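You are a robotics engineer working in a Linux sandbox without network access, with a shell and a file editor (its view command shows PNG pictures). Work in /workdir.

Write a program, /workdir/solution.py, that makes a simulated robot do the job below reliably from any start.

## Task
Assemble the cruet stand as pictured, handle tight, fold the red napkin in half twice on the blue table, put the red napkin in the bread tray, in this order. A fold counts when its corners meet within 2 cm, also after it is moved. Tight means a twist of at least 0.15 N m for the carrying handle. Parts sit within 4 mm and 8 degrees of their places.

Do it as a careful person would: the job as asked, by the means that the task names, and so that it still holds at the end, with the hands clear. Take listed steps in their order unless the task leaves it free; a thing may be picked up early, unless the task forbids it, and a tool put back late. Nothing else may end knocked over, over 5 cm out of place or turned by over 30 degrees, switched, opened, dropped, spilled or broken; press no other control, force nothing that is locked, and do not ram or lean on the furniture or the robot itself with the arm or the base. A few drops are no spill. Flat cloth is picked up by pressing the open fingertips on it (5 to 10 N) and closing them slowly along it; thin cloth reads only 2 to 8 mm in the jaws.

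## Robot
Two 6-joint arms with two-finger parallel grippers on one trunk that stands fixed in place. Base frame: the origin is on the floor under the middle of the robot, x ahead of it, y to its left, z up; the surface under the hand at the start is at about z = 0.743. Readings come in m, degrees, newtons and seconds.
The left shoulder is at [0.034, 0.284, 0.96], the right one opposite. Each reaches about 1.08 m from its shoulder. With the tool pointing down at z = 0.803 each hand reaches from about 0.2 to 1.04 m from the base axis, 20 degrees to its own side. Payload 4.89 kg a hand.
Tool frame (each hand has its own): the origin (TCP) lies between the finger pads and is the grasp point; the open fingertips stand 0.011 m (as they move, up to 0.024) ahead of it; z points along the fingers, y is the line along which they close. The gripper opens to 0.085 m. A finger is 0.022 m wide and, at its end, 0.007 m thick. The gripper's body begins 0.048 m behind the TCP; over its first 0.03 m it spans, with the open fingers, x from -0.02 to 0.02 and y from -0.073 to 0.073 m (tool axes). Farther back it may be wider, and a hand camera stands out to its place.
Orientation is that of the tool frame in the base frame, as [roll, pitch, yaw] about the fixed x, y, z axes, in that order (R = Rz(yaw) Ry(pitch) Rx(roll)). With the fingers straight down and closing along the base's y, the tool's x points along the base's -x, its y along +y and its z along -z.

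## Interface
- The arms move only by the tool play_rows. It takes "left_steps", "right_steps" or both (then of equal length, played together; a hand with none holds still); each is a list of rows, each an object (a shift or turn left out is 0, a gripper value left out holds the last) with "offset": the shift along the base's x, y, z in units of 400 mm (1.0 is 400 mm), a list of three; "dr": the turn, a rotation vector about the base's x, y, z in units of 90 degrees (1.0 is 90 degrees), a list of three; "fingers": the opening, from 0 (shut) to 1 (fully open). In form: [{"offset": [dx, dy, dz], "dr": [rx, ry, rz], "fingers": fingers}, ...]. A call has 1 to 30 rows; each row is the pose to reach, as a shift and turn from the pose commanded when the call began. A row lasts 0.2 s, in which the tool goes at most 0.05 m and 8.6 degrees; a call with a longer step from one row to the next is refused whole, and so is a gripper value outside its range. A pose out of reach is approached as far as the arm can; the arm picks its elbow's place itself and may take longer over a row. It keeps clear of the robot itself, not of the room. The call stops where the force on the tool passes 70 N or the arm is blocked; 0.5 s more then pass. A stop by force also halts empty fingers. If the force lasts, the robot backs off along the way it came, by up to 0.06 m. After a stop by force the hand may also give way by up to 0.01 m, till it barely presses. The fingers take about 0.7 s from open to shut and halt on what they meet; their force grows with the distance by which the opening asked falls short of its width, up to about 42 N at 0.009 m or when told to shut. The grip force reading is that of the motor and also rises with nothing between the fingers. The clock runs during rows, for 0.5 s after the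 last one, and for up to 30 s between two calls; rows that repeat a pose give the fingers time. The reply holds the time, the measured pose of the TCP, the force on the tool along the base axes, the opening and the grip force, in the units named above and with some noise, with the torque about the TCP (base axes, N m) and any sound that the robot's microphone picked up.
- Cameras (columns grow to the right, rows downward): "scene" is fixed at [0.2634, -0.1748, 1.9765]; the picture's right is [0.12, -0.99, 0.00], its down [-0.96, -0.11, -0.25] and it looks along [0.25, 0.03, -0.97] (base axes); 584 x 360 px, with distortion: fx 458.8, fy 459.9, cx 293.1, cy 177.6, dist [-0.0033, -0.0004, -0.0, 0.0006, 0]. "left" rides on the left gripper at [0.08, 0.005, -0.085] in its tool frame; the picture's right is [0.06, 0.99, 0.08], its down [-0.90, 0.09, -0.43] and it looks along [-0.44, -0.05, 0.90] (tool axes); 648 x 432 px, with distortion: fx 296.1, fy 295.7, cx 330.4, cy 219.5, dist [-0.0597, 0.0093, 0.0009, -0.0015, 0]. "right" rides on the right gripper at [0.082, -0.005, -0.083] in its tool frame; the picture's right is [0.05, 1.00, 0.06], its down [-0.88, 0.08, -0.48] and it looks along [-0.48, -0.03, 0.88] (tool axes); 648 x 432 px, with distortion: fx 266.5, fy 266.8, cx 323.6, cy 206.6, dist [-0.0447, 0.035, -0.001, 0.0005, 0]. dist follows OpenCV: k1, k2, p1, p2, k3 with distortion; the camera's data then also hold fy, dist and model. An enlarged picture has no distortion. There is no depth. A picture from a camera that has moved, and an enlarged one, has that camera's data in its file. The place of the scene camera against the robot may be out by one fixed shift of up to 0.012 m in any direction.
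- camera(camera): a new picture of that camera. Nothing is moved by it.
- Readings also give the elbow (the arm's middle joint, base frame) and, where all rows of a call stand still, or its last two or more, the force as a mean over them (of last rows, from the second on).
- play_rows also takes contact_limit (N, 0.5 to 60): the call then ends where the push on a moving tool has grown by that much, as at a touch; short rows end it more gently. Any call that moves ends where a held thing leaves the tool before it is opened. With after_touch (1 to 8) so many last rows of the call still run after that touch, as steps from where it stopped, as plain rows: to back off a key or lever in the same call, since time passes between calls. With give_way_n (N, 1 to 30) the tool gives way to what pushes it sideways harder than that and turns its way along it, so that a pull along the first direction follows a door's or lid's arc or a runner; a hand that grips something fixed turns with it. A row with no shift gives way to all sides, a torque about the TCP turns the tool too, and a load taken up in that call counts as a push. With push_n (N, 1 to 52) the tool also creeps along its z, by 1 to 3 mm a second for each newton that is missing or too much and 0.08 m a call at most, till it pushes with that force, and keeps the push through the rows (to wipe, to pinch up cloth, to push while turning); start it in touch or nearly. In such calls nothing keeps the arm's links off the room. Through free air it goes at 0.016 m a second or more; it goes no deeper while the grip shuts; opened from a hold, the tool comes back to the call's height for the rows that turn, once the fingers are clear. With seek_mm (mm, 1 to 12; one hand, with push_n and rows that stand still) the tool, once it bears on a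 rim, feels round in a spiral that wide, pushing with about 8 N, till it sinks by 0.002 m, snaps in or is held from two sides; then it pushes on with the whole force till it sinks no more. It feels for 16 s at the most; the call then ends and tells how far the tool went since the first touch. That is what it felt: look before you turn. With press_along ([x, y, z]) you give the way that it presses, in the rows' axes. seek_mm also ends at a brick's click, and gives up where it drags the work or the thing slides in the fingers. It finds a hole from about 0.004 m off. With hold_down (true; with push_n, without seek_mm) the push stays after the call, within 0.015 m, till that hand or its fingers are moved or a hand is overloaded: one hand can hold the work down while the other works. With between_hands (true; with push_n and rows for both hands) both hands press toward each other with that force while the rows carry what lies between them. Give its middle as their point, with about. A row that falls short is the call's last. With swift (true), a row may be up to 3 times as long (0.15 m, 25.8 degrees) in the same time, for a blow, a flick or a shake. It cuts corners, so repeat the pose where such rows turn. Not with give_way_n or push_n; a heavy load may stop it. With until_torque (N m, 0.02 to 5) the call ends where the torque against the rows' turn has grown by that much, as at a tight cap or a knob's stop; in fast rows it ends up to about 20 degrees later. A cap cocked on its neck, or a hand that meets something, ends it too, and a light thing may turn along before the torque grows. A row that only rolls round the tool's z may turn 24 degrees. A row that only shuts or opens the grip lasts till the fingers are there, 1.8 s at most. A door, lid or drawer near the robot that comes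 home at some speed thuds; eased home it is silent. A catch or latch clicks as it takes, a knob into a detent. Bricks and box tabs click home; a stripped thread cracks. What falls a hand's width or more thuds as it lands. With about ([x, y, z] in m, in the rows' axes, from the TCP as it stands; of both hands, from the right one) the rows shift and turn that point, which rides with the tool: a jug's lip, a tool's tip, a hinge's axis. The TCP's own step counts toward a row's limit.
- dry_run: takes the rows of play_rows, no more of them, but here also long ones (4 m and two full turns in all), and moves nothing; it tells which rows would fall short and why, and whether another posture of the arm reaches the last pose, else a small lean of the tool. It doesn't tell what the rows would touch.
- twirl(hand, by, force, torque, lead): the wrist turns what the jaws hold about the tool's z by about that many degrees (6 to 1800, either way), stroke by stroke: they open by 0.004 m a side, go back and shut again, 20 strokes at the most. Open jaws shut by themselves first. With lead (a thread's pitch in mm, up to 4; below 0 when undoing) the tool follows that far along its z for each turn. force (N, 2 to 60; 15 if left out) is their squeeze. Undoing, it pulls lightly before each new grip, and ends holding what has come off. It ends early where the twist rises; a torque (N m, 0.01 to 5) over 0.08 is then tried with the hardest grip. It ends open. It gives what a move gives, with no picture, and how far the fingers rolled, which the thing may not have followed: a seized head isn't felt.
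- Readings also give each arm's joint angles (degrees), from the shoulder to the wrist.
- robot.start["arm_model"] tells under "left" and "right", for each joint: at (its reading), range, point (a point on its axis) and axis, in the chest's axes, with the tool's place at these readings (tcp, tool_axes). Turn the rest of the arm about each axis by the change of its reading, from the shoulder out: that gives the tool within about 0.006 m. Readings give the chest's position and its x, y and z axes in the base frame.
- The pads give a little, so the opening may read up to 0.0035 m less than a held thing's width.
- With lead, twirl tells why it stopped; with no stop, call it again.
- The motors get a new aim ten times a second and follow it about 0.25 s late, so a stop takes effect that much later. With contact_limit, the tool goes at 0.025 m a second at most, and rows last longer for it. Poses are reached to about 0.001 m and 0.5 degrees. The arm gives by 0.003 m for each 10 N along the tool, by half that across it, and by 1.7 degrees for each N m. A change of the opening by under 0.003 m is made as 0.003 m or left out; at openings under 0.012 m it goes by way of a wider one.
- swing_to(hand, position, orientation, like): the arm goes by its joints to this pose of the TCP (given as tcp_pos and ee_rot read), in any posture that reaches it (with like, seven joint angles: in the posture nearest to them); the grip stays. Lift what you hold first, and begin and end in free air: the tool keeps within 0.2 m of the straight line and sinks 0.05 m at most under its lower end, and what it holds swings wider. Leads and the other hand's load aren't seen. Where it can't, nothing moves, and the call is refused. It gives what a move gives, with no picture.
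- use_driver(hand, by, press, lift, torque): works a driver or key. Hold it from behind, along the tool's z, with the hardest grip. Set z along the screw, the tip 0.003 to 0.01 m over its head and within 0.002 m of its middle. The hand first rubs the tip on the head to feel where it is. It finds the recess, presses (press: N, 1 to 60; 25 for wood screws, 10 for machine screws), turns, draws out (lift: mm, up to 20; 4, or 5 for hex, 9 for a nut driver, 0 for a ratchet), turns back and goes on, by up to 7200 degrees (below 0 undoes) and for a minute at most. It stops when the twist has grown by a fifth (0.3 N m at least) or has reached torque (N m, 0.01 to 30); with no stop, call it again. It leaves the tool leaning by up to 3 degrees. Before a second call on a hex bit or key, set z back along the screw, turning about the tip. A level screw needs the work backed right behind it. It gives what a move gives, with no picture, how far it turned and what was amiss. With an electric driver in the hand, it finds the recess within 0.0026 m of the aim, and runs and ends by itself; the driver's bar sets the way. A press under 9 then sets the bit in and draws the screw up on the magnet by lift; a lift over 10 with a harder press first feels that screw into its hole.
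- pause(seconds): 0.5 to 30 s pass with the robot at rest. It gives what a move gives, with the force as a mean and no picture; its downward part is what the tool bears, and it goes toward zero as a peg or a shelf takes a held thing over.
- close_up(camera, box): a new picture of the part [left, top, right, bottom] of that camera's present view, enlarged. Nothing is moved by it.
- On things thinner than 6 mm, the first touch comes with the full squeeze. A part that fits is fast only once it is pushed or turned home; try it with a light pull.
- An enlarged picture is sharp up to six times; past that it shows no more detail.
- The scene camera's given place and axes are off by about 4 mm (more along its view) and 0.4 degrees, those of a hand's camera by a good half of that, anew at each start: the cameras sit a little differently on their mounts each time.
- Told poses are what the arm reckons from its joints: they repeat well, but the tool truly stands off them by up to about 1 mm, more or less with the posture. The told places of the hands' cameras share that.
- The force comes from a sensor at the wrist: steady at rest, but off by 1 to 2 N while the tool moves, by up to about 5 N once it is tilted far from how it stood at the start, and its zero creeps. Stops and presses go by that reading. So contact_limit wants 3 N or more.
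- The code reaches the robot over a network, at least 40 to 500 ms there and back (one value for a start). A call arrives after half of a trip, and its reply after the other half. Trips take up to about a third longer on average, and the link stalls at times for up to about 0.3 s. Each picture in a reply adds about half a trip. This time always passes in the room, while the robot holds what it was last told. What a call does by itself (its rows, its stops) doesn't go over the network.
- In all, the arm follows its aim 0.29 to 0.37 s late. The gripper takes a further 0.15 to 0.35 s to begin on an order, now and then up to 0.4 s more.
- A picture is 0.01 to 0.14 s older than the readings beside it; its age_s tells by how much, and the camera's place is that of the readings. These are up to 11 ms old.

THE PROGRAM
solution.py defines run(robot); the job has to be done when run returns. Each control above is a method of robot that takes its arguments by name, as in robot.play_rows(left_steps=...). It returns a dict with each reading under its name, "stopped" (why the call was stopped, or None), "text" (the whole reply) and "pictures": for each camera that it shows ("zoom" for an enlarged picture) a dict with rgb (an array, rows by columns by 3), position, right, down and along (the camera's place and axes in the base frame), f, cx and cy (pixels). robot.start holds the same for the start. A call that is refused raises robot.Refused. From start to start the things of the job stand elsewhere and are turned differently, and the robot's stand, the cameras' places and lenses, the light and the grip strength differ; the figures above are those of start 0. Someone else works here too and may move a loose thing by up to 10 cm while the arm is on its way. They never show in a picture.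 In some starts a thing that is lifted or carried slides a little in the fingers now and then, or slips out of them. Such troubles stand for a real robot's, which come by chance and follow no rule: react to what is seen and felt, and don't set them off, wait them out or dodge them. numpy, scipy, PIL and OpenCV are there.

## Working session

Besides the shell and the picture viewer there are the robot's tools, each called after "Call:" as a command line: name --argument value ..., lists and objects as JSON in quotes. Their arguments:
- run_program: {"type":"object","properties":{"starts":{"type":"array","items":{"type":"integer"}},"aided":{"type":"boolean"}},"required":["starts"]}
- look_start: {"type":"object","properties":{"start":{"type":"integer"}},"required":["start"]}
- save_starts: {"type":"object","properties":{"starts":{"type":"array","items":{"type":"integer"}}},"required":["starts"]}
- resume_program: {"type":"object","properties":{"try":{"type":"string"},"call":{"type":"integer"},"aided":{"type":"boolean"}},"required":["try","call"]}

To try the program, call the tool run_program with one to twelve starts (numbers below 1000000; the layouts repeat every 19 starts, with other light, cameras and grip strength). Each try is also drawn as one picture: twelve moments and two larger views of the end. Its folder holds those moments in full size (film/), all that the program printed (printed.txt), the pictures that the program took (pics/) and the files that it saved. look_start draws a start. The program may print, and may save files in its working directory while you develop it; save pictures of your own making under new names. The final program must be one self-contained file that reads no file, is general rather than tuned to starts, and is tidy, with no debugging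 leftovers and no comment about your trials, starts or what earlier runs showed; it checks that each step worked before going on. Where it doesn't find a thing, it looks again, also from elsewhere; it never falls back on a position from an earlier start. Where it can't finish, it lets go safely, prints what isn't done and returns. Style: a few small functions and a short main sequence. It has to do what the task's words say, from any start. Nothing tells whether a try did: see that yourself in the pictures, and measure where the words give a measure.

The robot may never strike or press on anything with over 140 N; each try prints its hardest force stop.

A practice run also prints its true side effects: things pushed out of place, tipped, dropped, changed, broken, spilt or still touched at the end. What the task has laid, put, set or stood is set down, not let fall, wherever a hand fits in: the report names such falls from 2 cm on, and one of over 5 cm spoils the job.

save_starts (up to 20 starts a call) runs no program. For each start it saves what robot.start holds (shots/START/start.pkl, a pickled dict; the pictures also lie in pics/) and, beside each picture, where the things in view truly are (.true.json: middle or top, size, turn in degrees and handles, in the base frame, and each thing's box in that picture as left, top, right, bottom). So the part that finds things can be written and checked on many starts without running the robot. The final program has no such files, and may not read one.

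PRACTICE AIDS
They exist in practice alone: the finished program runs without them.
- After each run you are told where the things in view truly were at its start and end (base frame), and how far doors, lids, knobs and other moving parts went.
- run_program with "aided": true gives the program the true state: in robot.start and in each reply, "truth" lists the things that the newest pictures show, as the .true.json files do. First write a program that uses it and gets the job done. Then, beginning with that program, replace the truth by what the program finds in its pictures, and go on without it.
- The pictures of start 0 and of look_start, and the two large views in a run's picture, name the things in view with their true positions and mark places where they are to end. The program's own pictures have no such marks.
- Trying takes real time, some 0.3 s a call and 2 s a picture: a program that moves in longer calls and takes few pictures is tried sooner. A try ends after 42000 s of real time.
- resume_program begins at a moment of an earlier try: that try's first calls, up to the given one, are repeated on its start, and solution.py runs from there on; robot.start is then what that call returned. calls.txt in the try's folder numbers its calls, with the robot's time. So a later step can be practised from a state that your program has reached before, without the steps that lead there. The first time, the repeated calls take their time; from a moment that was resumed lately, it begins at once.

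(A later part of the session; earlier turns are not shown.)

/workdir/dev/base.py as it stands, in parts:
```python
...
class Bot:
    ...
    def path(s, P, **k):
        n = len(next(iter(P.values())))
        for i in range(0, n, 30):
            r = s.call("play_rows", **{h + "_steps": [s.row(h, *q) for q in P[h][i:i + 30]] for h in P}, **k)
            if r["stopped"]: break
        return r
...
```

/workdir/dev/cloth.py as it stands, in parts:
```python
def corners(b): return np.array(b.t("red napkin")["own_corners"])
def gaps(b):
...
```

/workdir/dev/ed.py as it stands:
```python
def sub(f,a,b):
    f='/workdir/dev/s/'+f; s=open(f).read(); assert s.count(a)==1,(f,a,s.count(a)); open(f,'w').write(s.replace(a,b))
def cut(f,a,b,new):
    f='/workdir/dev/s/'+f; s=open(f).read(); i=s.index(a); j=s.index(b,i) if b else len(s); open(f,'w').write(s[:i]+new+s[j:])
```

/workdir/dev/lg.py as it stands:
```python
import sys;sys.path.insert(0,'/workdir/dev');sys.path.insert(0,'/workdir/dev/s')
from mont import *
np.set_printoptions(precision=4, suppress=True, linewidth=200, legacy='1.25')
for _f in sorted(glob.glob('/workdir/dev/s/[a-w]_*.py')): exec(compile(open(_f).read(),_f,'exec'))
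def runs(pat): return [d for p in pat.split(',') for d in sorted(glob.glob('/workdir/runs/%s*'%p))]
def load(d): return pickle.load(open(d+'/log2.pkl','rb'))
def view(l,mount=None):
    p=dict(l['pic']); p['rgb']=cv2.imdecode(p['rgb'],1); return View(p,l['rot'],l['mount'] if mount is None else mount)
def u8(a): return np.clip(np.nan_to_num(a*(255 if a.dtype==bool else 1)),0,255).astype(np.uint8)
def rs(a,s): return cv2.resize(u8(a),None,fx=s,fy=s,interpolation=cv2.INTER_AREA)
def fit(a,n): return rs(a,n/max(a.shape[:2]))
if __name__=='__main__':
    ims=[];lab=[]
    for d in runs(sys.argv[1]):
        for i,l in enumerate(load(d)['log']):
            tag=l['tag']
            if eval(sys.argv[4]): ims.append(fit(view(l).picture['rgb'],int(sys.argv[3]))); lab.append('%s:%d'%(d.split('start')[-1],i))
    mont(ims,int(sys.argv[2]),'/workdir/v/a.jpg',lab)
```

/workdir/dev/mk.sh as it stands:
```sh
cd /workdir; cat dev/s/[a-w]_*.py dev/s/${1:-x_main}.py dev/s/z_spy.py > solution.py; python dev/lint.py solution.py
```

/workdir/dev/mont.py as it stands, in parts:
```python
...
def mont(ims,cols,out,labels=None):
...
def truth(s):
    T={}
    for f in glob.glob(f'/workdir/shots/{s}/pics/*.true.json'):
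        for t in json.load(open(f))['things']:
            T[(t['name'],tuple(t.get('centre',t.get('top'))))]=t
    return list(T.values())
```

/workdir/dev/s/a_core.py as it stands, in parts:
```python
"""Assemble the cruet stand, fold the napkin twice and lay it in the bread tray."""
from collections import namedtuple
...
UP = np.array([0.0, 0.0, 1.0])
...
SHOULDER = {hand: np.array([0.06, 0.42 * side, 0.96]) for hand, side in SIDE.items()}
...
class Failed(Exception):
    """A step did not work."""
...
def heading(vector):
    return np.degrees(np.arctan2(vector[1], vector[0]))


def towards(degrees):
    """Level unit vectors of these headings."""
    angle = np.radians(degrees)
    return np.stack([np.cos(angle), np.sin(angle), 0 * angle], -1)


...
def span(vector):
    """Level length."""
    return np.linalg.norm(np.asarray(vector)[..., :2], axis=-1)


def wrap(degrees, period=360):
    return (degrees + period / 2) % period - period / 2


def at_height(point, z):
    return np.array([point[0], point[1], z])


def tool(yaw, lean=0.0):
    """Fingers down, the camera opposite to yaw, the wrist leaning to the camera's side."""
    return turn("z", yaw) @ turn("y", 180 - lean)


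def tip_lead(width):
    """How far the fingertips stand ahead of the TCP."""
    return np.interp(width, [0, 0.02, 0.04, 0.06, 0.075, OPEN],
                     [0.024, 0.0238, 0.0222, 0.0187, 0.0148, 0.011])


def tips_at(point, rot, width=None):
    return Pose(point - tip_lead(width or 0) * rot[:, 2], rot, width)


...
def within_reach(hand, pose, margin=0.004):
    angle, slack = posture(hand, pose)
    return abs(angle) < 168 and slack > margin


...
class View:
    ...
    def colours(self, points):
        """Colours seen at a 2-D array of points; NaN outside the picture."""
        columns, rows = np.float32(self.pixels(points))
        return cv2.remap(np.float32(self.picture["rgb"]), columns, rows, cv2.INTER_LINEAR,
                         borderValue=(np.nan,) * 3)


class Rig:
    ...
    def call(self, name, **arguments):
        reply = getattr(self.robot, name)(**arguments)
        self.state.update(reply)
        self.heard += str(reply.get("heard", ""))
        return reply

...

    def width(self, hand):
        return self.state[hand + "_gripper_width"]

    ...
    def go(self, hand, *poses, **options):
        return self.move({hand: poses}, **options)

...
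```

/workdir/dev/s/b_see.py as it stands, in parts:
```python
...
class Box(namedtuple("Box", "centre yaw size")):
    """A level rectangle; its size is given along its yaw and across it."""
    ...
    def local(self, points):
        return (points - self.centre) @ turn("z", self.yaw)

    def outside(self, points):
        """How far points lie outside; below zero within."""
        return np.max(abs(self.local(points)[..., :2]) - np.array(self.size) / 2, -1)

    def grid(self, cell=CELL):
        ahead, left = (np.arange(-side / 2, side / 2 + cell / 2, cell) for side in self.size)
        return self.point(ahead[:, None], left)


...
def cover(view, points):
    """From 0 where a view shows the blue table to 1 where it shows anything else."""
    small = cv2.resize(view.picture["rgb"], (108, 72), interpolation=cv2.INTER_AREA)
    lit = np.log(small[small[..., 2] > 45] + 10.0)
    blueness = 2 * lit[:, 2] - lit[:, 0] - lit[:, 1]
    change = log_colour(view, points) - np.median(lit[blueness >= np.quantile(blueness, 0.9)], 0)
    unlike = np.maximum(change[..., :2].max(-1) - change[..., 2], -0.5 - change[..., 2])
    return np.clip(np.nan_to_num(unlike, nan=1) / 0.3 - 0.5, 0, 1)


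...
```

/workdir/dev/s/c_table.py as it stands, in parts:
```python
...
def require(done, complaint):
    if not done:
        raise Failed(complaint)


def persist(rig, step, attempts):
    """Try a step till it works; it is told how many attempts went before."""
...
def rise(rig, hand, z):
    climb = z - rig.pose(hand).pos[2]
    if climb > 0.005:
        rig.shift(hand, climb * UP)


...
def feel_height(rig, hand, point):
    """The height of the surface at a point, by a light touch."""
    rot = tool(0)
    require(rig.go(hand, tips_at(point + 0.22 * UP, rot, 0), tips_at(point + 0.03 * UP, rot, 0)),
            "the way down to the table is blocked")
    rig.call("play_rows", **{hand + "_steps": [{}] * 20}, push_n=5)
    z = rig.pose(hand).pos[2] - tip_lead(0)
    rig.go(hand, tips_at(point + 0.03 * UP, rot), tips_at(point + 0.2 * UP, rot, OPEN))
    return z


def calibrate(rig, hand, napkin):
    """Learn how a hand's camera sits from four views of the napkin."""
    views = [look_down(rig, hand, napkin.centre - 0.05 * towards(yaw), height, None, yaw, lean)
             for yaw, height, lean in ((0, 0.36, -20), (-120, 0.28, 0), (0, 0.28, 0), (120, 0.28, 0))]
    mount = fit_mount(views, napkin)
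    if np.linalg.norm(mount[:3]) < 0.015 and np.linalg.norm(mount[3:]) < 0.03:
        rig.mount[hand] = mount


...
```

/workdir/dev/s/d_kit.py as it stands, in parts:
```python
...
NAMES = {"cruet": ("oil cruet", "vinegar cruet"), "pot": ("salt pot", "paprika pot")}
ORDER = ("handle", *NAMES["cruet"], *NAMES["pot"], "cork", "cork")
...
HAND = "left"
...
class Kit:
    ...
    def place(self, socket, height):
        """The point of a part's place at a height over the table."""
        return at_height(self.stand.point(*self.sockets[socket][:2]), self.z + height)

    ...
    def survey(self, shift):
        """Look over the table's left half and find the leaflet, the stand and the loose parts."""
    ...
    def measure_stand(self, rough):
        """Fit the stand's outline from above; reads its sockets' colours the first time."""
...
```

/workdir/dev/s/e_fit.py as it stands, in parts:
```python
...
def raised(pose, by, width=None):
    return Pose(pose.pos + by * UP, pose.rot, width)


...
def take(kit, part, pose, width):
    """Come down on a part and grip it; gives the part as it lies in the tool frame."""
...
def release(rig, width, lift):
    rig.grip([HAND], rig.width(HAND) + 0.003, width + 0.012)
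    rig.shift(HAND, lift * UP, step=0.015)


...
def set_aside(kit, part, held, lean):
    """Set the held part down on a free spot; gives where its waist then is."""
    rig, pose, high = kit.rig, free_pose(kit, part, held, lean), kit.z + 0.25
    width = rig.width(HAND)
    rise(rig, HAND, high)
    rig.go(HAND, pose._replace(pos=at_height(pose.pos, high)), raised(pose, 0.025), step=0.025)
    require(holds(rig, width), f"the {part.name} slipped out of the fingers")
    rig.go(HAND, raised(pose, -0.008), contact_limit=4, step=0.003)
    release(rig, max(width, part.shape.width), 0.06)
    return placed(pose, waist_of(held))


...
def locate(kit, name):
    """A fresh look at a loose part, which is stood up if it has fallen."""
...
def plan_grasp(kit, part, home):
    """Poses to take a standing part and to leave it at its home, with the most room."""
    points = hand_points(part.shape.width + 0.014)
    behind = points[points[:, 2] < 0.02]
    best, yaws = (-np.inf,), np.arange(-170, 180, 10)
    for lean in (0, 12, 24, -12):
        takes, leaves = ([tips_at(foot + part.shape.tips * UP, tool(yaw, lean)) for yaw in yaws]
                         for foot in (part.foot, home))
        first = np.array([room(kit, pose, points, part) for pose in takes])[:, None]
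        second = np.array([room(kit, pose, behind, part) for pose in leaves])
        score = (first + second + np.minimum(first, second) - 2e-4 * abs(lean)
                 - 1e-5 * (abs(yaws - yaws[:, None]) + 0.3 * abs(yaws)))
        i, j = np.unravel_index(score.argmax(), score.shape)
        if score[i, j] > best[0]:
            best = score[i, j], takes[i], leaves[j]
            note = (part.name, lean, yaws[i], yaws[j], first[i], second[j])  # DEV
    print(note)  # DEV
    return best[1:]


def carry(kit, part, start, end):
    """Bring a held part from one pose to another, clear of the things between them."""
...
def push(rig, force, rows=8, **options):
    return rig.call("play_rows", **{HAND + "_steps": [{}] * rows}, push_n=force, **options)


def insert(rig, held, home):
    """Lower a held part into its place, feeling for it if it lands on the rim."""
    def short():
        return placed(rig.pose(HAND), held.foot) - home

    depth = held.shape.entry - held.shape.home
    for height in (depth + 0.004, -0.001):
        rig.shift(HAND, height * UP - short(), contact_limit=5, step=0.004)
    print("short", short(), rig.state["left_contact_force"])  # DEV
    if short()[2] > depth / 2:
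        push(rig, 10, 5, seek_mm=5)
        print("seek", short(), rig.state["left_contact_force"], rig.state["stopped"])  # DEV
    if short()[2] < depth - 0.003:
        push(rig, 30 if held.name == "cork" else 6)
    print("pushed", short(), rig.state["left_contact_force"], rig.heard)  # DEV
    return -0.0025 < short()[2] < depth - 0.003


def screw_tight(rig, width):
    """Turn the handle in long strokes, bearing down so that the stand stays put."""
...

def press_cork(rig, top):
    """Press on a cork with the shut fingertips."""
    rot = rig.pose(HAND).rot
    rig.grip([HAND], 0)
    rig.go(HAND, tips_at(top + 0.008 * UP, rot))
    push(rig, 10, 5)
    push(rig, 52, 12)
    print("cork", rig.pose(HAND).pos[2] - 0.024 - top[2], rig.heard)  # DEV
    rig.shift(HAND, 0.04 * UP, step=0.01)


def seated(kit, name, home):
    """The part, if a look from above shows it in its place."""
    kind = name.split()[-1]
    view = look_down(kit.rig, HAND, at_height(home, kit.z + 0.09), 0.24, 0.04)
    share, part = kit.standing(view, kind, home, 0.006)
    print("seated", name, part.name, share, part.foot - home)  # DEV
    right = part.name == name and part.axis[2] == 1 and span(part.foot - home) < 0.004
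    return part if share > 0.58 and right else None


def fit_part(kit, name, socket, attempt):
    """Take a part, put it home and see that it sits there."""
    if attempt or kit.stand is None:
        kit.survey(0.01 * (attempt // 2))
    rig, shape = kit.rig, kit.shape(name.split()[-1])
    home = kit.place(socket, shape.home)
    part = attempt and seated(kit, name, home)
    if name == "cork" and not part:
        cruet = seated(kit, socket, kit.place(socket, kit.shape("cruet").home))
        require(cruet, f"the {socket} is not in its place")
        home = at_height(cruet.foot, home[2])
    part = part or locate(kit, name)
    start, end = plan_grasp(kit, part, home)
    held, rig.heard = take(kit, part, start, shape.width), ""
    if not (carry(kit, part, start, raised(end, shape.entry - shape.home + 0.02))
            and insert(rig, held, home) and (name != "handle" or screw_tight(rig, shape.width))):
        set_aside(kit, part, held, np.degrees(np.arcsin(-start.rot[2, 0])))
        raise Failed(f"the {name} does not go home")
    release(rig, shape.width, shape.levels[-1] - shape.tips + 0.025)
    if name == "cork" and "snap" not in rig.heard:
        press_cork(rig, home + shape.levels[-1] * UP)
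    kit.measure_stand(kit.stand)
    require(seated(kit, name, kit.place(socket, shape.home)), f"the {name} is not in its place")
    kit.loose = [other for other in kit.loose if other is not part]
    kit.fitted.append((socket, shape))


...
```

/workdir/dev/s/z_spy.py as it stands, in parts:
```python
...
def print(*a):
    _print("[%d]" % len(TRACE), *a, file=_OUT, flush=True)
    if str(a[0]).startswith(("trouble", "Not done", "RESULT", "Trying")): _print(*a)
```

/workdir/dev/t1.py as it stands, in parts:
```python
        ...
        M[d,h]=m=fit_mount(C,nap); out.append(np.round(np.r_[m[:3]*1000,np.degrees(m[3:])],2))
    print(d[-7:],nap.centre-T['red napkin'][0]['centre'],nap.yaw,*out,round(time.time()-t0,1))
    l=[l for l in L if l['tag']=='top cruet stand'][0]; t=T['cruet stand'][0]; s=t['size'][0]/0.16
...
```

```bash
cd /workdir; grep -h "^\[[0-9]*\] ('" runs/02[6-9]*/out.txt runs/03*/out.txt | sed 's/^\[[0-9]*\] //' | awk -F, '{print $1,$2}' | sort | uniq -c; grep -h "seated cork\|\] cork " runs/02[6-9]*/out.txt runs/03*/out.txt | cut -c1-100 | head -40; ls runs | tr '\n' ' '
```

```text
     18 ('cork'  0
      2 ('cork'  12
     23 ('handle'  0
     13 ('oil cruet'  0
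      4 ('paprika pot'  0
     12 ('paprika pot'  12
      4 ('salt pot'  0
      9 ('salt pot'  12
     13 ('vinegar cruet'  0
[218] cork 0.0021586292213290337
[219] cork 0.0017586292213289667 [-6.8, -1.2, 51.5]
[242] cork 0.0020586292213290447
[243] cork 0.0015586292213289887 [-7.6, -3.1, 51.7]
[56] examine [0.5837 0.2207 0.735 ] cork [0, 18, 10, 100]
[58] examine [0.7352 0.1322 0.735 ] cork [0, 16, 8, 100]
[90] examine [0.5843 0.2227 0.735 ] cork [0, 20, 10, 100]
[126] examine [0.6338 0.2232 0.735 ] cork [0, 27, 14, 100]
[128] examine [0.7352 0.1322 0.735 ] cork [0, 18, 8, 100]
[53] examine [0.5428 0.4009 0.7461] cork [0, 25, 6, 100]
[55] examine [0.4723 0.3156 0.7461] cork [0, 27, 29, 100]
[89] examine [0.5419 0.4    0.7461] cork [0, 10, 12, 100]
[119] examine [0.4743 0.3157 0.7461] cork [0, 27, 29, 100]
[129] examine [0.6075 0.4721 0.7461] cork [0, 45, 29, 87]
[154] examine [0.4743 0.3157 0.7461] cork [0, 22, 29, 100]
[161] examine [0.6075 0.4721 0.7461] cork [0, 41, 33, 93]
[204] examine [0.4743 0.3157 0.7461] cork [0, 33, 14, 100]
[208] examine [0.6075 0.4721 0.7461] cork [0, 45, 29, 89]
[360] examine [0.4743 0.3157 0.7461] cork [0, 29, 27, 100]
[362] examine [0.6075 0.4741 0.7461] cork [0, 31, 10, 89]
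[398] examine [0.4743 0.3157 0.7461] cork [0, 27, 25, 100]
[400] examine [0.6095 0.4741 0.7461] cork [0, 22, 27, 91]
[435] examine [0.4743 0.3157 0.7461] cork [0, 27, 22, 100]
[437] examine [0.6095 0.4741 0.7461] cork [0, 25, 22, 95]
[475] examine [0.4723 0.3156 0.7461] cork [0, 27, 25, 100]
[477] examine [0.6075 0.4741 0.7461] cork [0, 29, 25, 93]
[514] examine [0.4743 0.3157 0.7461] cork [0, 25, 29, 100]
[516] examine [0.6075 0.4741 0.7461] cork [0, 29, 25, 91]
[55] examine [0.624  0.1042 0.7371] cork [0, 20, 16, 100]
[57] examine [0.6576 0.1726 0.7371] cork [0, 22, 18, 100]
[90] examine [0.6228 0.1036 0.7371] cork [0, 20, 14, 100]
[124] examine [0.6305 0.0378 0.7371] cork [0, 35, 18, 52, 23, 0, 48, 90]
[126] examine [0.6576 0.1726 0.7371] cork [0, 27, 25, 100]
[168] examine [0.6305 0.0378 0.7371] cork [0, 43, 35, 56, 21, 35, 53, 92]
[170] examine [0.6576 0.1726 0.7371] cork [0, 29, 22, 100]
[182] examine [0.6488 0.4634 0.7371] cork [0, 39, 29, 52, 0, 0, 0, 43]
[214] examine [0.6305 0.0378 0.7371] cork [0, 47, 31, 50, 25, 0, 0, 92]
[219] examine [0.6576 0.1726 0.7371] cork [0, 27, 18, 100]
[254] examine [0.6305 0.0378 0.7371] cork [0, 41, 27, 52, 0, 34, 50, 90]
[259] examine [0.6576 0.1726 0.7371] cork [0, 27, 18, 100]
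002_start5 003_start14 004_start5 005_start5 006_start5 007_start2 008_start2 008_start5 009_start2 009_start5 010_start5 011_start2 011_start5 011_start7 011_start9 012_start5 013_start5 015_start24 015_start43 015_start5 015_start62 016_start2 016_start5 016_start7 016_start9 017_start1 017_start12 017_start2 017_start3 017_start4 017_start5 017_start6 017_start9 018_start2 019_start12 019_start2 019_start4 019_start5 019_start6 019_start9 020_start2 021_start7 022_start12 022_start2 022_start5 022_start9 023_start5 024_start12 024_start2 024_start5 024_start9 025_start20 025_start22 025_start27 025_start30 025_start32 025_start35 025_start36 025_start37 026_start38 026_start40 026_start44 026_start56 027_start38 027_start44 027_start49 027_start56 028_start39 028_start41 028_start42 028_start45 029_start39 029_start41 029_start42 029_start45 030_start38 030_start44 030_start46 030_start47 030_start48 030_start50 030_start51 030_start56 031_start38 031_start44 032_start38 032_start44 032_start56 
```

```bash
cd /workdir; cat > /tmp/p.py <<'EOF'
import sys; sys.path.insert(0,'/workdir/dev')
from ed import *
f='e_fit.py'
sub(f,'''    return rig.call("play_rows", **{HAND + "_steps": [{}] * rows}, push_n=force, **options)''',
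'''    rig.call("play_rows", **{HAND + "_steps": [{}] * rows}, push_n=force, press_along=[0, 0, -1],
             **options)''')
sub(f,'''        push(rig, 30 if held.name == "cork" else 6)''','''        push(rig, 6)''')
sub(f,'''    return -0.0025 < short()[2] < depth - 0.003''','''    return "snap" in rig.heard or -0.007 < short()[2] < depth - 0.003''')
sub(f,'''    for lean in (0, 12, 24, -12):''','''    for lean in (0,) if part.name == "handle" else (0, 12, 24, -12):''')
sub(f,'''raised(pose, 0.025), step=0.025)''','''raised(pose, 0.04), step=0.025)''')
cut(f,'def press_cork','def seated','')
cut(f,'def fit_part',None,'''def put_home(kit, part, home):
    """Take a part, put it in its place and let go; if it won't go there, set it aside."""
    rig, shape = kit.rig, part.shape
    start, end = plan_grasp(kit, part, home)
    held, rig.heard = take(kit, part, start, shape.width), ""
    if not (carry(kit, part, start, raised(end, shape.entry - shape.home + 0.02))
            and insert(rig, held, home)
            and (part.name != "handle" or screw_tight(rig, shape.width))):
        set_aside(kit, part, held, np.degrees(np.arcsin(-start.rot[2, 0])))
        raise Failed(f"the {part.name} does not go home")
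    release(rig, shape.width, shape.levels[-1] - shape.tips + 0.025)
    kit.loose = [other for other in kit.loose if other is not part]


def fit_part(kit, name, attempt):
    """Put a part in the stand and see that it sits there."""
    if attempt or kit.stand is None:
        kit.survey(0.01 * (attempt // 2))
    shape = kit.shape(name.split()[-1])
    home = kit.place(name, shape.home)
    put_home(kit, attempt and seated(kit, name, home) or locate(kit, name), home)
    kit.measure_stand(kit.stand)
    require(seated(kit, name, kit.place(name, shape.home)), f"the {name} is not in its place")
    kit.fitted.append((name, shape))


def press_cork(rig, top):
    """Press on a cork with the shut fingertips; tells whether it is felt at its full depth."""
    poses = [tips_at(top + 0.01 * UP, tool(heading(top - SHOULDER[HAND]), lean), 0)
             for lean in (0, 12, 24)]
    pose = max(poses, key=lambda pose: within_reach(HAND, raised(pose, 0.05)))
    require(rig.go(HAND, raised(pose, 0.05, 0)) and rig.go(HAND, pose, contact_limit=8),
            "the way to the cork is blocked")
    push(rig, 8, 5)
    if rig.tips(HAND)[2] > top[2] - 0.006:
        push(rig, 10 if "snap" in rig.heard else 52, 12)
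    proud = rig.tips(HAND)[2] - top[2]
    print("cork", proud, rig.heard)  # DEV
    rig.go(HAND, raised(pose, 0.05), step=0.01)
    return -0.005 < proud < (0.005 if "snap" in rig.heard else 0.002)


def fit_cork(kit, socket, attempt):
    """Put a cork in a cruet, unless it has one, and press it home."""
    if attempt:
        kit.survey(0.01 * (attempt // 2))
    shape, kit.rig.heard = kit.shape("cork"), ""
    home = kit.place(socket, shape.home)
    cruet = seated(kit, socket, kit.place(socket, kit.shape("cruet").home))
    if cruet:
        home = at_height(cruet.foot, home[2])
        put_home(kit, locate(kit, "cork"), home)
    rise(kit.rig, HAND, kit.z + 0.2)
    require(press_cork(kit.rig, home + shape.levels[-1] * UP), f"the {socket} is not corked")
    kit.fitted.append((socket, shape))


def assemble(kit):
    for name in ORDER[:-2]:
        persist(kit.rig, partial(fit_part, kit, name), 6)
    for name in NAMES["cruet"]:
        persist(kit.rig, partial(fit_cork, kit, name), 6)
''')
sub('a_core.py','''    def width(self, hand):''','''    def tips(self, hand):
        """Where the fingertips are when they are shut."""
        pose = self.pose(hand)
        return pose.pos + tip_lead(0) * pose.rot[:, 2]

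    def width(self, hand):''')
sub('c_table.py','z = rig.pose(hand).pos[2] - tip_lead(0)','z = rig.tips(hand)[2]')
EOF
python /tmp/p.py; sh dev/mk.sh; ls shots | tr '\n' ' '; ls v | head -50 | tr '\n' ' '
```

```text
undefined hand in top
undefined side in top
unused: [] lines 973
0 1 10 100 11 12 13 14 15 16 17 18 19 2 24 3 4 43 5 6 62 7 8 81 9 a.jpg b.jpg o1.txt o2.txt 
```

```bash
cd /workdir; for s in 2 5 9 12; do echo == $s; cut -c1-220 runs/024_start$s/printed.txt; done; cat dev/mont.py dev/show.py
```

```text
== 2
(0.024, (0.13, 0.125), 68, 0)
f1 27.2 [[-24,0,-2],[-17,-2,1],[306,5,2],[298,10,1]] max 330 0.0452 0.0447 
left [1.1, 0.7, -1.9] [1.7, -1.0, 5.7] 0.002
right [-0.6, -0.6, 0.7] [-1.4, 8.8, 7.7] 0.0032
scooped 46.6 [[-7,-15,17],[-2,-16,18],[313,-21,-5],[311,-16,-6]] max 321 0.002 0.0032 
apex 51.2 [[114,18,145],[112,14,140],[294,4,2],[293,12,1]] max 230 0.002 0.0025 
near 53.8 [[258,23,73],[253,22,66],[294,4,2],[293,12,1]] max 82 0.002 0.0025 
laid 56.1 [[296,25,36],[291,26,30],[294,4,2],[293,12,1]] max 41 0.002 0.0025 
ROUTE 62.0 0.007 None []
let 62.0 [[317,14,1],[311,16,1],[294,4,2],[293,12,1]] max 26 0.022 0.022 
fold MAX 26 0.28
spun 74.4 [[-15,0,-2],[-13,7,-1],[-24,23,-4],[-18,23,-3]] max 25 0.022 0.0853 
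right [-1.0, -1.0, 0.9] [-1.8, 0.0, 4.5] 0.0025
t scooped 87.5 [[7,-35,35],[9,-29,25],[-3,-12,16],[1,-10,11]] max 35 0.022 0.0025 
centre [ 0.0031 -0.0222 -0.0751]
t laid 104.6 [[-28,-15,37],[-25,-17,25],[-11,-2,18],[-8,-2,13]] max 34 0.022 0.0025 
t let 108.8 [[-120,37,6],[-115,32,6],[-99,54,7],[-97,52,6]] max 27 0.022 0.0225 
tray MAX 27 0.26
== 5
(0.024, (0.15, 0.125), 68, 40)
f1 26.9 [[-22,0,-4],[-15,-3,2],[307,6,2],[298,10,1]] max 329 0.0452 0.0449 
left [-1.1, 0.7, -0.2] [0.1, -2.1, 9.8] 0.002
right [-1.4, -1.1, 0.6] [-2.1, 9.4, 6.4] 0.0023
scooped 46.3 [[-7,-14,16],[0,-16,19],[315,-21,-4],[309,-16,-5]] max 323 0.002 0.0023 
ROUTE 51.3 0.005 None []
apex 51.3 [[135,22,144],[131,12,143],[297,6,2],[293,11,1]] max 218 0.002 0.002 
near 53.7 [[262,28,71],[253,21,72],[297,5,2],[293,11,1]] max 84 0.002 0.0023 
laid 56.0 [[302,27,35],[291,23,37],[304,9,2],[300,14,1]] max 40 0.002 0.0023 
ROUTE 61.8 0.009 None []
let 61.8 [[309,15,25],[291,13,28],[305,9,2],[300,15,1]] max 30 0.0218 0.0218 
fold MAX 30 0.25
spun 76.0 [[-8,0,23],[-8,7,21],[-6,-3,2],[-2,2,1]] max 23 0.0218 0.085 
right [-1.0, -0.5, 0.7] [-1.8, 0.5, 6.2] 0.002
t scooped 89.0 [[11,-39,7],[19,-57,11],[8,-25,2],[10,-23,1]] max 37 0.0218 0.002 
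centre [ 0.0049 -0.0167 -0.0809]
t laid 107.1 [[-41,-31,6],[-4,-19,-10],[-25,-16,13],[-9,-12,-8]] max 42 0.0218 0.002 
t let 111.4 [[-109,28,10],[-65,49,6],[-93,50,7],[-67,58,6]] max 52 0.0218 0.0218 
tray MAX 52 0.22
== 9
(0.027, (0.15, 0.11), 62, 60)
f1 27.4 [[-26,0,-7],[-19,-7,-1],[304,1,2],[294,7,1]] max 330 0.0448 0.0452 
left [0.8, 0.2, 0.5] [-0.4, -1.8, 5.1] 0.002
right [-0.2, -1.3, -1.8] [1.2, 7.5, 6.2] 0.0024
scooped 47.0 [[-18,-6,10],[-8,-15,19],[308,-24,-5],[300,-19,-6]] max 326 0.002 0.0024 
ROUTE 51.9 0.004 None []
apex 51.9 [[141,32,125],[135,17,128],[290,1,2],[285,8,1]] max 200 0.002 0.002 
near 54.2 [[268,31,65],[257,20,70],[290,1,2],[285,8,1]] max 78 0.002 0.002 
laid 56.5 [[311,26,27],[297,19,34],[292,2,2],[286,9,1]] max 39 0.002 0.002 
ROUTE 62.4 0.009 None []
let 62.4 [[316,22,6],[308,10,1],[292,2,2],[286,9,1]] max 33 0.022 0.022 
fold MAX 33 0.28
spun 75.0 [[-19,0,-1],[-26,5,-9],[-30,23,-18],[-25,28,-14]] max 31 0.022 0.0853 
right [0.1, -1.6, -2.0] [-1.6, 0.4, 6.2] 0.0027
t scooped 88.3 [[2,-29,33],[-6,-27,33],[-19,-10,16],[-13,-6,8]] max 37 0.022 0.0027 
centre [-0.006  -0.0085 -0.0778]
t laid 106.6 [[-25,-5,38],[-23,5,36],[-6,21,16],[-5,14,9]] max 40 0.022 0.0027 
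t let 111.7 [[-104,71,7],[-104,82,6],[-79,93,7],[-73,88,6]] max 36 0.022 0.022 
tray MAX 36 0.25
== 12
(0.027, (0.13, 0.11), 62, 20)
f1 25.6 [[-25,0,-5],[-18,-4,-1],[304,7,1],[296,11,0]] max 329 0.0448 0.0451 
left [3.1, 1.2, -2.1] [1.5, 0.9, 1.1] 0.0019
right [-3.2, 2.1, 1.2] [-3.0, 8.5, 4.0] 0.0019
scooped 44.6 [[-20,-9,16],[-15,-12,18],[295,-18,-4],[291,-13,-5]] max 316 0.0019 0.0019 
apex 49.2 [[123,30,135],[120,22,134],[281,8,1],[276,13,0]] max 210 0.0019 0.0019 
near 51.6 [[262,35,73],[254,29,73],[281,8,1],[276,13,0]] max 80 0.0019 0.0019 
laid 53.8 [[305,29,33],[295,26,35],[280,6,1],[276,11,0]] max 47 0.0019 0.0029 
ROUTE 59.6 0.007 None []
let 59.6 [[309,22,4],[304,18,0],[280,6,1],[276,11,0]] max 35 0.0221 0.0221 
fold MAX 35 0.27
spun 71.9 [[44,0,3],[57,-6,0],[33,10,1],[35,16,0]] max 30 0.0221 0.0851 
right [-2.8, 2.1, 1.6] [-3.8, 2.1, 1.6] 0.0
t scooped 84.8 [[58,-29,-1],[71,-35,-4],[48,-19,-3],[50,-13,-4]] max 30 0.0221 0.0 
centre [-0.1358  0.4347 -0.2562]
t laid 102.2 [[-34,184,-12],[-21,178,-15],[-44,193,-14],[-42,199,-15]] max 30 0.0221 0.0 
t let 106.4 [[-91,253,3],[-78,248,0],[-102,263,1],[-100,269,0]] max 30 0.0221 0.0221 
tray MAX 30 0.28
import cv2,numpy as np,pickle,sys
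def mont(ims,cols,out,labels=None):
    h=max(i.shape[0] for i in ims);w=max(i.shape[1] for i in ims)
    rows=(len(ims)+cols-1)//cols
    M=np.zeros((rows*h,cols*w,3),np.uint8)
    for k,i in enumerate(ims):
        i=np.ascontiguousarray(i).copy()
        if i.ndim==2: i=np.dstack([i]*3)
        if labels: cv2.putText(i,str(labels[k]),(3,16),0,0.55,(255,255,0),2)
        M[(k//cols)*h:(k//cols)*h+i.shape[0],(k%cols)*w:(k%cols)*w+i.shape[1]]=i
    cv2.imwrite(out,M[...,::-1],[cv2.IMWRITE_JPEG_QUALITY,92])
def st(s): return pickle.load(open(f'/workdir/shots/{s}/start.pkl','rb'))
import json,glob
def truth(s):
    T={}
    for f in glob.glob(f'/workdir/shots/{s}/pics/*.true.json'):
        for t in json.load(open(f))['things']:
            T[(t['name'],tuple(t.get('centre',t.get('top'))))]=t
    return list(T.values())
import sys;sys.path.insert(0,'/workdir/dev')
from mont import *
import os
d=sorted(glob.glob('/workdir/runs/*'))[-1] if len(sys.argv)<2 or sys.argv[1]=='-' else glob.glob('/workdir/runs/%s*'%sys.argv[1])[0]
L=pickle.load(open(glob.glob(d+'/**/log.pkl',recursive=True)[0],'rb'))
idx=list(range(len(L))) if len(sys.argv)<3 else list(eval(sys.argv[2]))
cols=int(sys.argv[3]) if len(sys.argv)>3 else 3
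sc=float(sys.argv[4]) if len(sys.argv)>4 else 0.8
idx=[i for i in idx if i<len(L)]
mont([cv2.resize(L[i]['pic']['rgb'],None,fx=sc,fy=sc,interpolation=cv2.INTER_AREA) for i in idx],cols,'/workdir/v/a.jpg',['%d %s'%(i,L[i]['tag']) for i in idx])
print(d,len(L))
```

```bash
cd /workdir; python dev/show.py 024_start2 "range(12)" 4 0.7
```

```text
/workdir/runs/024_start2 9
```

View /workdir/v/a.jpg

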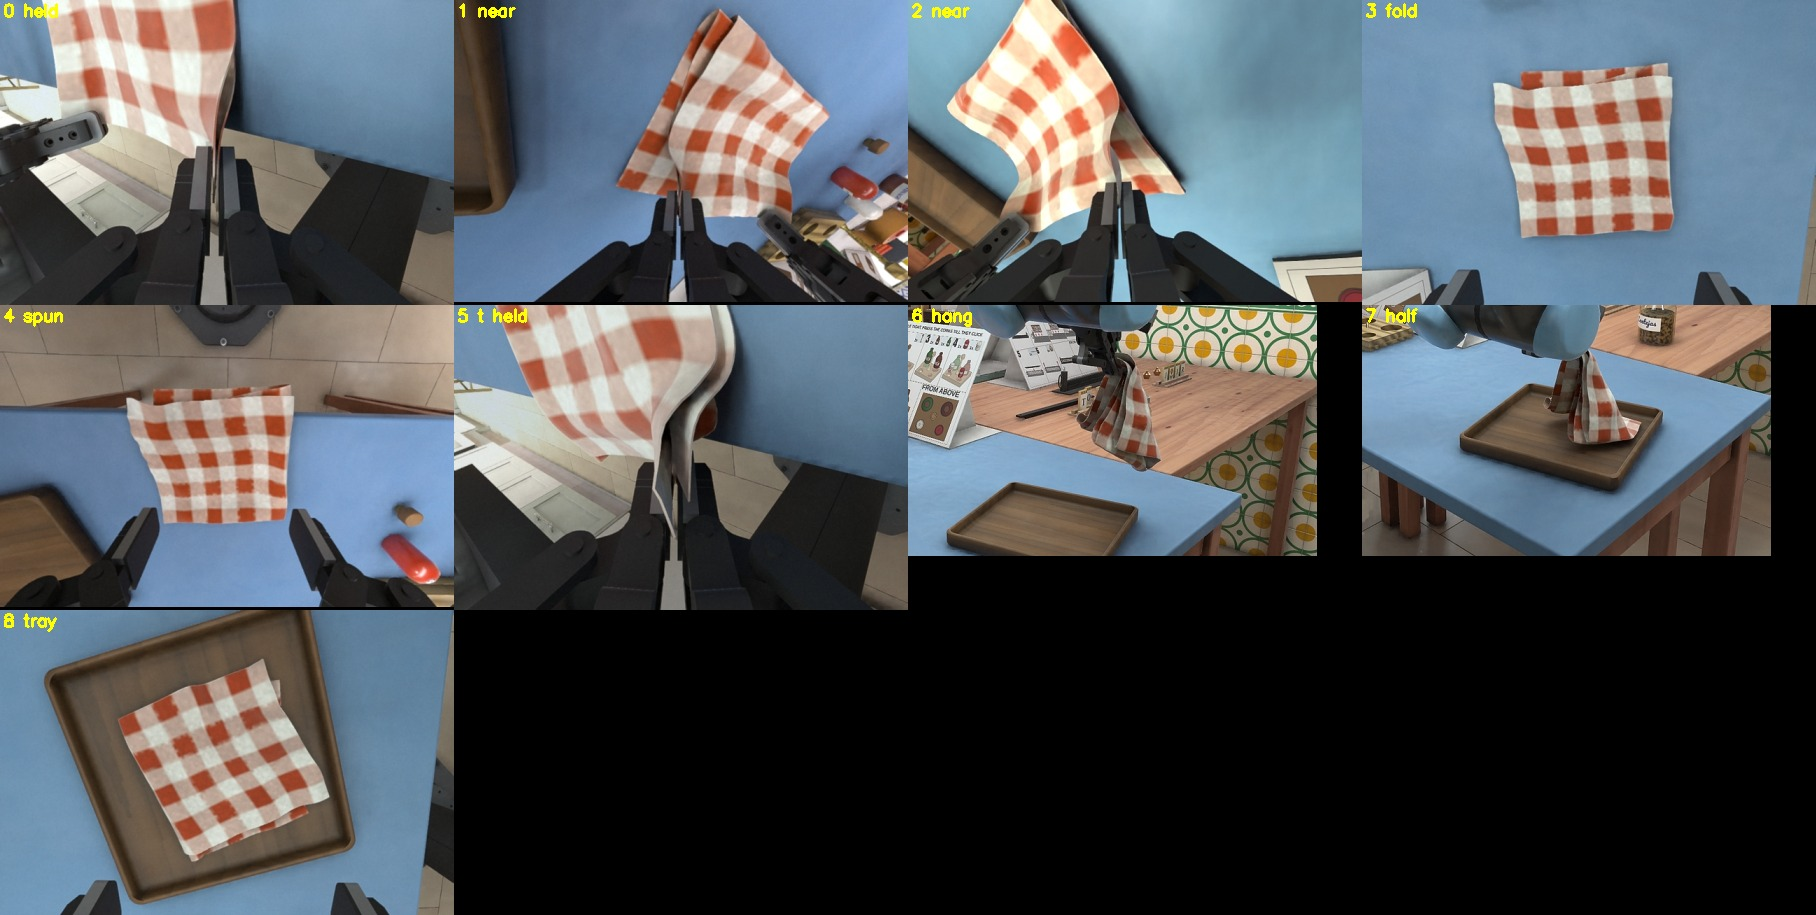

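```bash
cd /workdir; cat > dev/t13.py <<'EOF'
from lg import *
ims=[];lab=[]
seen=set()
for d in runs('025,026,028,030'):
    s=d.split('start')[-1]
    if s in seen: continue
    try: L=load(d)['log']
    except Exception as e: continue
    seen.add(s)
    ls=[l for l in L if 'calibrate' in l['tag'] and l['cam']=='right']
    if not ls: continue
    l=ls[0]; mount=[x for x in L if x['cam']=='right'][-1]['mount']; v=view(l)
    T=l['truth']; C=np.array(T['red napkin'][0]['own_corners']); z=T['blue table'][0]['top'][2]
    nap=Box(C.mean(0),heading(C[2]+C[3]-C[0]-C[1]),np.array([.323,.323]))
    t=T['bread tray'][0]; tray=Box(at_height(t['centre'],z+0.02),t['yaw'],np.array(t['size'][:2]))
    rn=v.colours(nap._replace(size=(.3,.3)).grid())[...,0]; m=np.median(rn)
    g=nap._replace(size=(.5,.7)).grid(); col=v.colours(g); r=col[...,0]; o=nap.outside(g)
    rt=v.colours(tray.grid())[...,0]
    print(s,int(m),'nap',np.quantile(rn,[0.002,.02,.98])/m,'table',np.nanquantile(r[(o>0.015)&(o<0.03)],[.5,.9])/m,'tray',np.nanquantile(rt,[.5,.95,.995])/m, 'size',span(C-np.roll(C,1,0)), 'skew %.4f'%(span(C[0]-C[2])-span(C[1]-C[3])))
    ims.append(u8(col)[::-1,::-1]); lab.append(s)
mont(ims,5,'/workdir/v/a.jpg',lab)
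EOF
python dev/t13.py
```

```text
38 249 nap [0.226  0.2615 1.0229] table [0.5643 0.5981] tray [0.5764 0.6387 0.6626] size [0.323  0.3225 0.323  0.3235] skew 0.0106
40 179 nap [0.2194 0.2519 1.1757] table [0.5875 0.6529] tray [0.6531 0.7507 0.787 ] size [0.3228 0.3235 0.3228 0.3235] skew 0.0084
44 204 nap [0.2051 0.2757 1.1658] table [0.5458 0.5914] tray [0.6764 0.765  0.7969] size [0.3222 0.3231 0.3232 0.323 ] skew 0.0092Traceback (most recent call last):
  File "/workdir/dev/t13.py", line 19, in <module>
    print(s,int(m),'nap',np.quantile(rn,[0.002,.02,.98])/m,'table',np.nanquantile(r[(o>0.015)&(o<0.03)],[.5,.9])/m,'tray',np.nanquantile(rt,[.5,.95,.995])/m, 'size',span(C-np.roll(C,1,0)), 'skew %.4f'%(span(C[0]-C[2])-span(C[1]-C[3])))
            ~~~^^^
ValueError: cannot convert float NaN to integer
```

View /workdir/v/a.jpg

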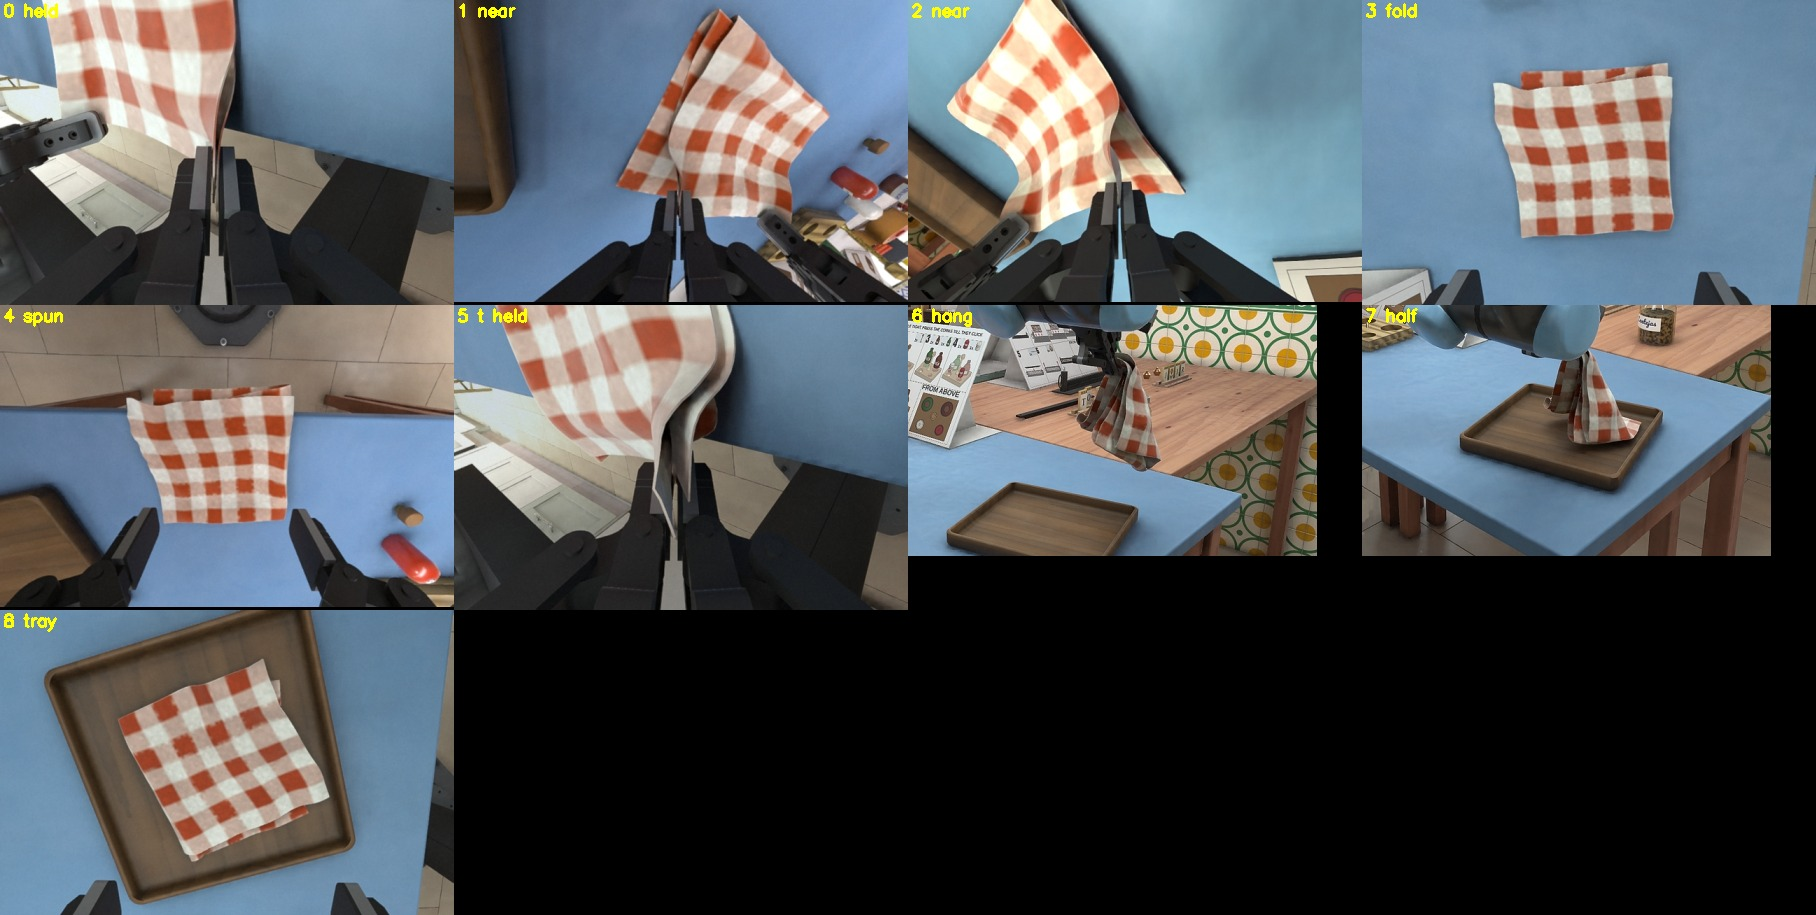

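```bash
cd /workdir; cat > dev/t14.py <<'EOF'
from lg import *
print('s  edge_x tyaw | nap(u,v,yaw) | stand(u,v,yaw) right | tray(u,v,yaw,size) left near | others')
for s in range(19):
    T={}
    for t in truth(s): T.setdefault(t['name'],[]).append(t)
    t=T['blue table'][0]; yaw=wrap(t['yaw']+90,180); u=towards(yaw); e=np.array(t['top'])-(t['size'][1]/2+0.009)*u; v=np.cross(UP,u); e0=e-e[1]/v[1]*v; E=Box(e0,yaw,None)
    def bx(n):
        if n not in T: return None
        t=T[n][0]; return Box(np.array(t['centre']),t['yaw'],np.array(t['size'][:2]))
    def ext(b): return E.local(b.grid(0.005).reshape(-1,3))
    n=bx('red napkin'); st=bx([k for k in T if 'stand' in k and 'leaflet' not in k][0]); tr=bx('bread tray')
    f=lambda b:'%.3f %.3f %3d'%(*E.local(b.centre)[:2],wrap(b.yaw-yaw,90))
    tb=Box(np.array(t['top']),yaw,np.sort(t['size'][:2]))
    oth=[(k,np.round(E.local(np.array(x.get('centre',x.get('top'))))[:2],2).tolist()) for k in T for x in T[k] if tb.outside(np.array(x.get('centre',x.get('top'))))<0.02 and not any(w in k for w in ('table','napkin','tray','stand','cruet','pot','cork','handle','leaflet'))]
    print('%2d %.3f %4.1f |'%(s,e0[0],yaw),f(n),'|',f(st),'%.3f |'%ext(st)[:,1].min(),f(tr),tr.size,'%.3f %.3f'%(ext(tr)[:,1].max(),ext(tr)[:,0].min()),'tbl %.2f'%E.local(e)[1],oth)
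EOF
python dev/t14.py
```

```text
s  edge_x tyaw | nap(u,v,yaw) | stand(u,v,yaw) right | tray(u,v,yaw,size) left near | othersTraceback (most recent call last):
  File "/workdir/dev/t14.py", line 11, in <module>
    n=bx('red napkin'); st=bx([k for k in T if 'stand' in k and 'leaflet' not in k][0]); tr=bx('bread tray')
  File "/workdir/dev/t14.py", line 9, in bx
    t=T[n][0]; return Box(np.array(t['centre']),t['yaw'],np.array(t['size'][:2]))
                                                ~^^^^^^^
KeyError: 'yaw'
```

```bash
cd /workdir; sed -i "s/t=T\[n\]\[0\]; return Box(np.array(t\['centre'\]),t\['yaw'\]/t=T[n][0]; return Box(np.array(t['centre']),t['yaw'] if 'yaw' in t else heading(np.subtract(t['own_corners'][3],t['own_corners'][0]))/" dev/t14.py; python dev/t14.py
```

```text
s  edge_x tyaw | nap(u,v,yaw) | stand(u,v,yaw) right | tray(u,v,yaw,size) left near | othersTraceback (most recent call last):
  File "/workdir/dev/t14.py", line 11, in <module>
    n=bx('red napkin'); st=bx([k for k in T if 'stand' in k and 'leaflet' not in k][0]); tr=bx('bread tray')
  File "/workdir/dev/t14.py", line 9, in bx
    t=T[n][0]; return Box(np.array(t['centre']),t['yaw'] if 'yaw' in t else heading(np.subtract(t['own_corners'][3],t['own_corners'][0])),np.array(t['size'][:2]))
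                                                                                                                                                   ~^^^^^^^^
KeyError: 'size'
```

```bash
cd /workdir; sed -i "s/np.array(t\['size'\]\[:2\]))$/np.array(t.get('size',[.323,.323])[:2]))/" dev/t14.py; python dev/t14.py
```

```text
s  edge_x tyaw | nap(u,v,yaw) | stand(u,v,yaw) right | tray(u,v,yaw,size) left near | others
 0 0.412 -3.0 | 0.196 -0.161  -1 | 0.306 0.146   4 0.065 | 0.261 -0.486 -16 [0.242 0.242] -0.336 0.112 tbl -0.14 []Traceback (most recent call last):
  File "/workdir/dev/t14.py", line 15, in <module>
    print('%2d %.3f %4.1f |'%(s,e0[0],yaw),f(n),'|',f(st),'%.3f |'%ext(st)[:,1].min(),f(tr),tr.size,'%.3f %.3f'%(ext(tr)[:,1].max(),ext(tr)[:,0].min()),'tbl %.2f'%E.local(e)[1],oth)
                                                                                      ~^^^^
  File "/workdir/dev/t14.py", line 12, in <lambda>
    f=lambda b:'%.3f %.3f %3d'%(*E.local(b.centre)[:2],wrap(b.yaw-yaw,90))
                                         ^^^^^^^^
AttributeError: 'NoneType' object has no attribute 'centre'
```

```bash
cd /workdir; sed -i "s/if n not in T: return None/if n not in T: return Box(np.zeros(3),0,np.array([.1,.1]))/; s/st=bx(\[k for k in T if 'stand' in k and 'leaflet' not in k\]\[0\])/st=bx(([k for k in T if 'stand' in k and 'leaflet' not in k]+[0])[0])/" dev/t14.py; python dev/t14.py
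```

```text
s  edge_x tyaw | nap(u,v,yaw) | stand(u,v,yaw) right | tray(u,v,yaw,size) left near | others
 0 0.412 -3.0 | 0.196 -0.161  -1 | 0.306 0.146   4 0.065 | 0.261 -0.486 -16 [0.242 0.242] -0.336 0.112 tbl -0.14 []
 1 0.546 -2.0 | 0.224 -0.097   0 | 0.304 0.219  -4 0.138 | -0.546 -0.019   2 [0.1 0.1] 0.033 -0.597 tbl -0.06 []
 2 0.383  3.0 | 0.218 0.032   3 | 0.323 0.354   4 0.266 | 0.231 -0.272  14 [0.242 0.242] -0.126 0.084 tbl 0.06 []
 3 0.453  1.0 | 0.227 -0.071   0 | 0.317 0.236  -4 0.153 | 0.285 -0.391  23 [0.223 0.223] -0.244 0.139 tbl -0.04 []
 4 0.445 -3.0 | 0.221 -0.125   0 | 0.308 0.194   1 0.107 | 0.206 -0.425 -13 [0.232 0.232] -0.286 0.068 tbl -0.08 []
 5 0.438  1.0 | 0.192 -0.094   4 | 0.315 0.200  -7 0.117 | 0.144 -0.400   2 [0.227 0.227] -0.282 0.026 tbl -0.07 []
 6 0.501  0.0 | 0.222 -0.110  -2 | 0.299 0.176  -1 0.090 | 0.185 -0.439  -1 [0.232 0.232] -0.321 0.068 tbl -0.11 []
 7 0.573 -1.0 | 0.226 -0.079   1 | 0.302 0.218  -4 0.125 | -0.573 -0.010   1 [0.1 0.1] 0.041 -0.624 tbl -0.04 []
 8 0.457  0.0 | 0.227 0.025   1 | 0.287 0.331  -8 0.248 | 0.206 -0.266   7 [0.239 0.239] -0.133 0.072 tbl 0.06 []
 9 0.526 -3.0 | 0.226 -0.167   0 | 0.300 0.091  -2 0.013 | 0.253 -0.454  -1 [0.225 0.225] -0.340 0.139 tbl -0.13 []
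10 0.453 -5.0 | 0.204 -0.189  -2 | 0.325 0.119  12 0.033 | -0.451 -0.039   5 [0.1 0.1] 0.015 -0.505 tbl -0.15 []
11 0.450  3.0 | 0.203 0.069  -6 | 0.293 0.409  -1 0.327 | 0.267 -0.232  -5 [0.225 0.225] -0.110 0.145 tbl 0.10 []
12 0.532 -1.0 | 0.201 -0.143   2 | 0.287 0.188   9 0.104 | 0.135 -0.432   0 [0.233 0.233] -0.315 0.019 tbl -0.11 []
13 0.470 -4.0 | 0.212 -0.032  -4 | 0.322 0.242  -2 0.161 | 0.162 -0.353  19 [0.224 0.224] -0.210 0.020 tbl 0.00 []
14 0.406  2.0 | 0.225 -0.056  -4 | 0.295 0.236  -9 0.150 | 0.278 -0.356   6 [0.225 0.225] -0.232 0.154 tbl -0.02 []
15 0.442  2.0 | 0.222 -0.055  -3 | 0.279 0.236  -7 0.148 | 0.230 -0.362  11 [0.219 0.219] -0.234 0.101 tbl -0.02 []
16 0.441 -4.0 | 0.227 -0.140   0 | 0.280 0.139   8 0.050 | 0.210 -0.472   8 [0.217 0.217] -0.350 0.088 tbl -0.10 []
17 0.500 -1.0 | 0.225 -0.047  -5 | 0.283 0.258 -44 0.158 | 0.230 -0.336  -3 [0.222 0.222] -0.219 0.114 tbl -0.01 []
18 0.572 -1.0 | 0.221 -0.045  -3 | 0.235 0.265  -3 0.187 | -0.572 -0.010   1 [0.1 0.1] 0.041 -0.622 tbl -0.01 []
```

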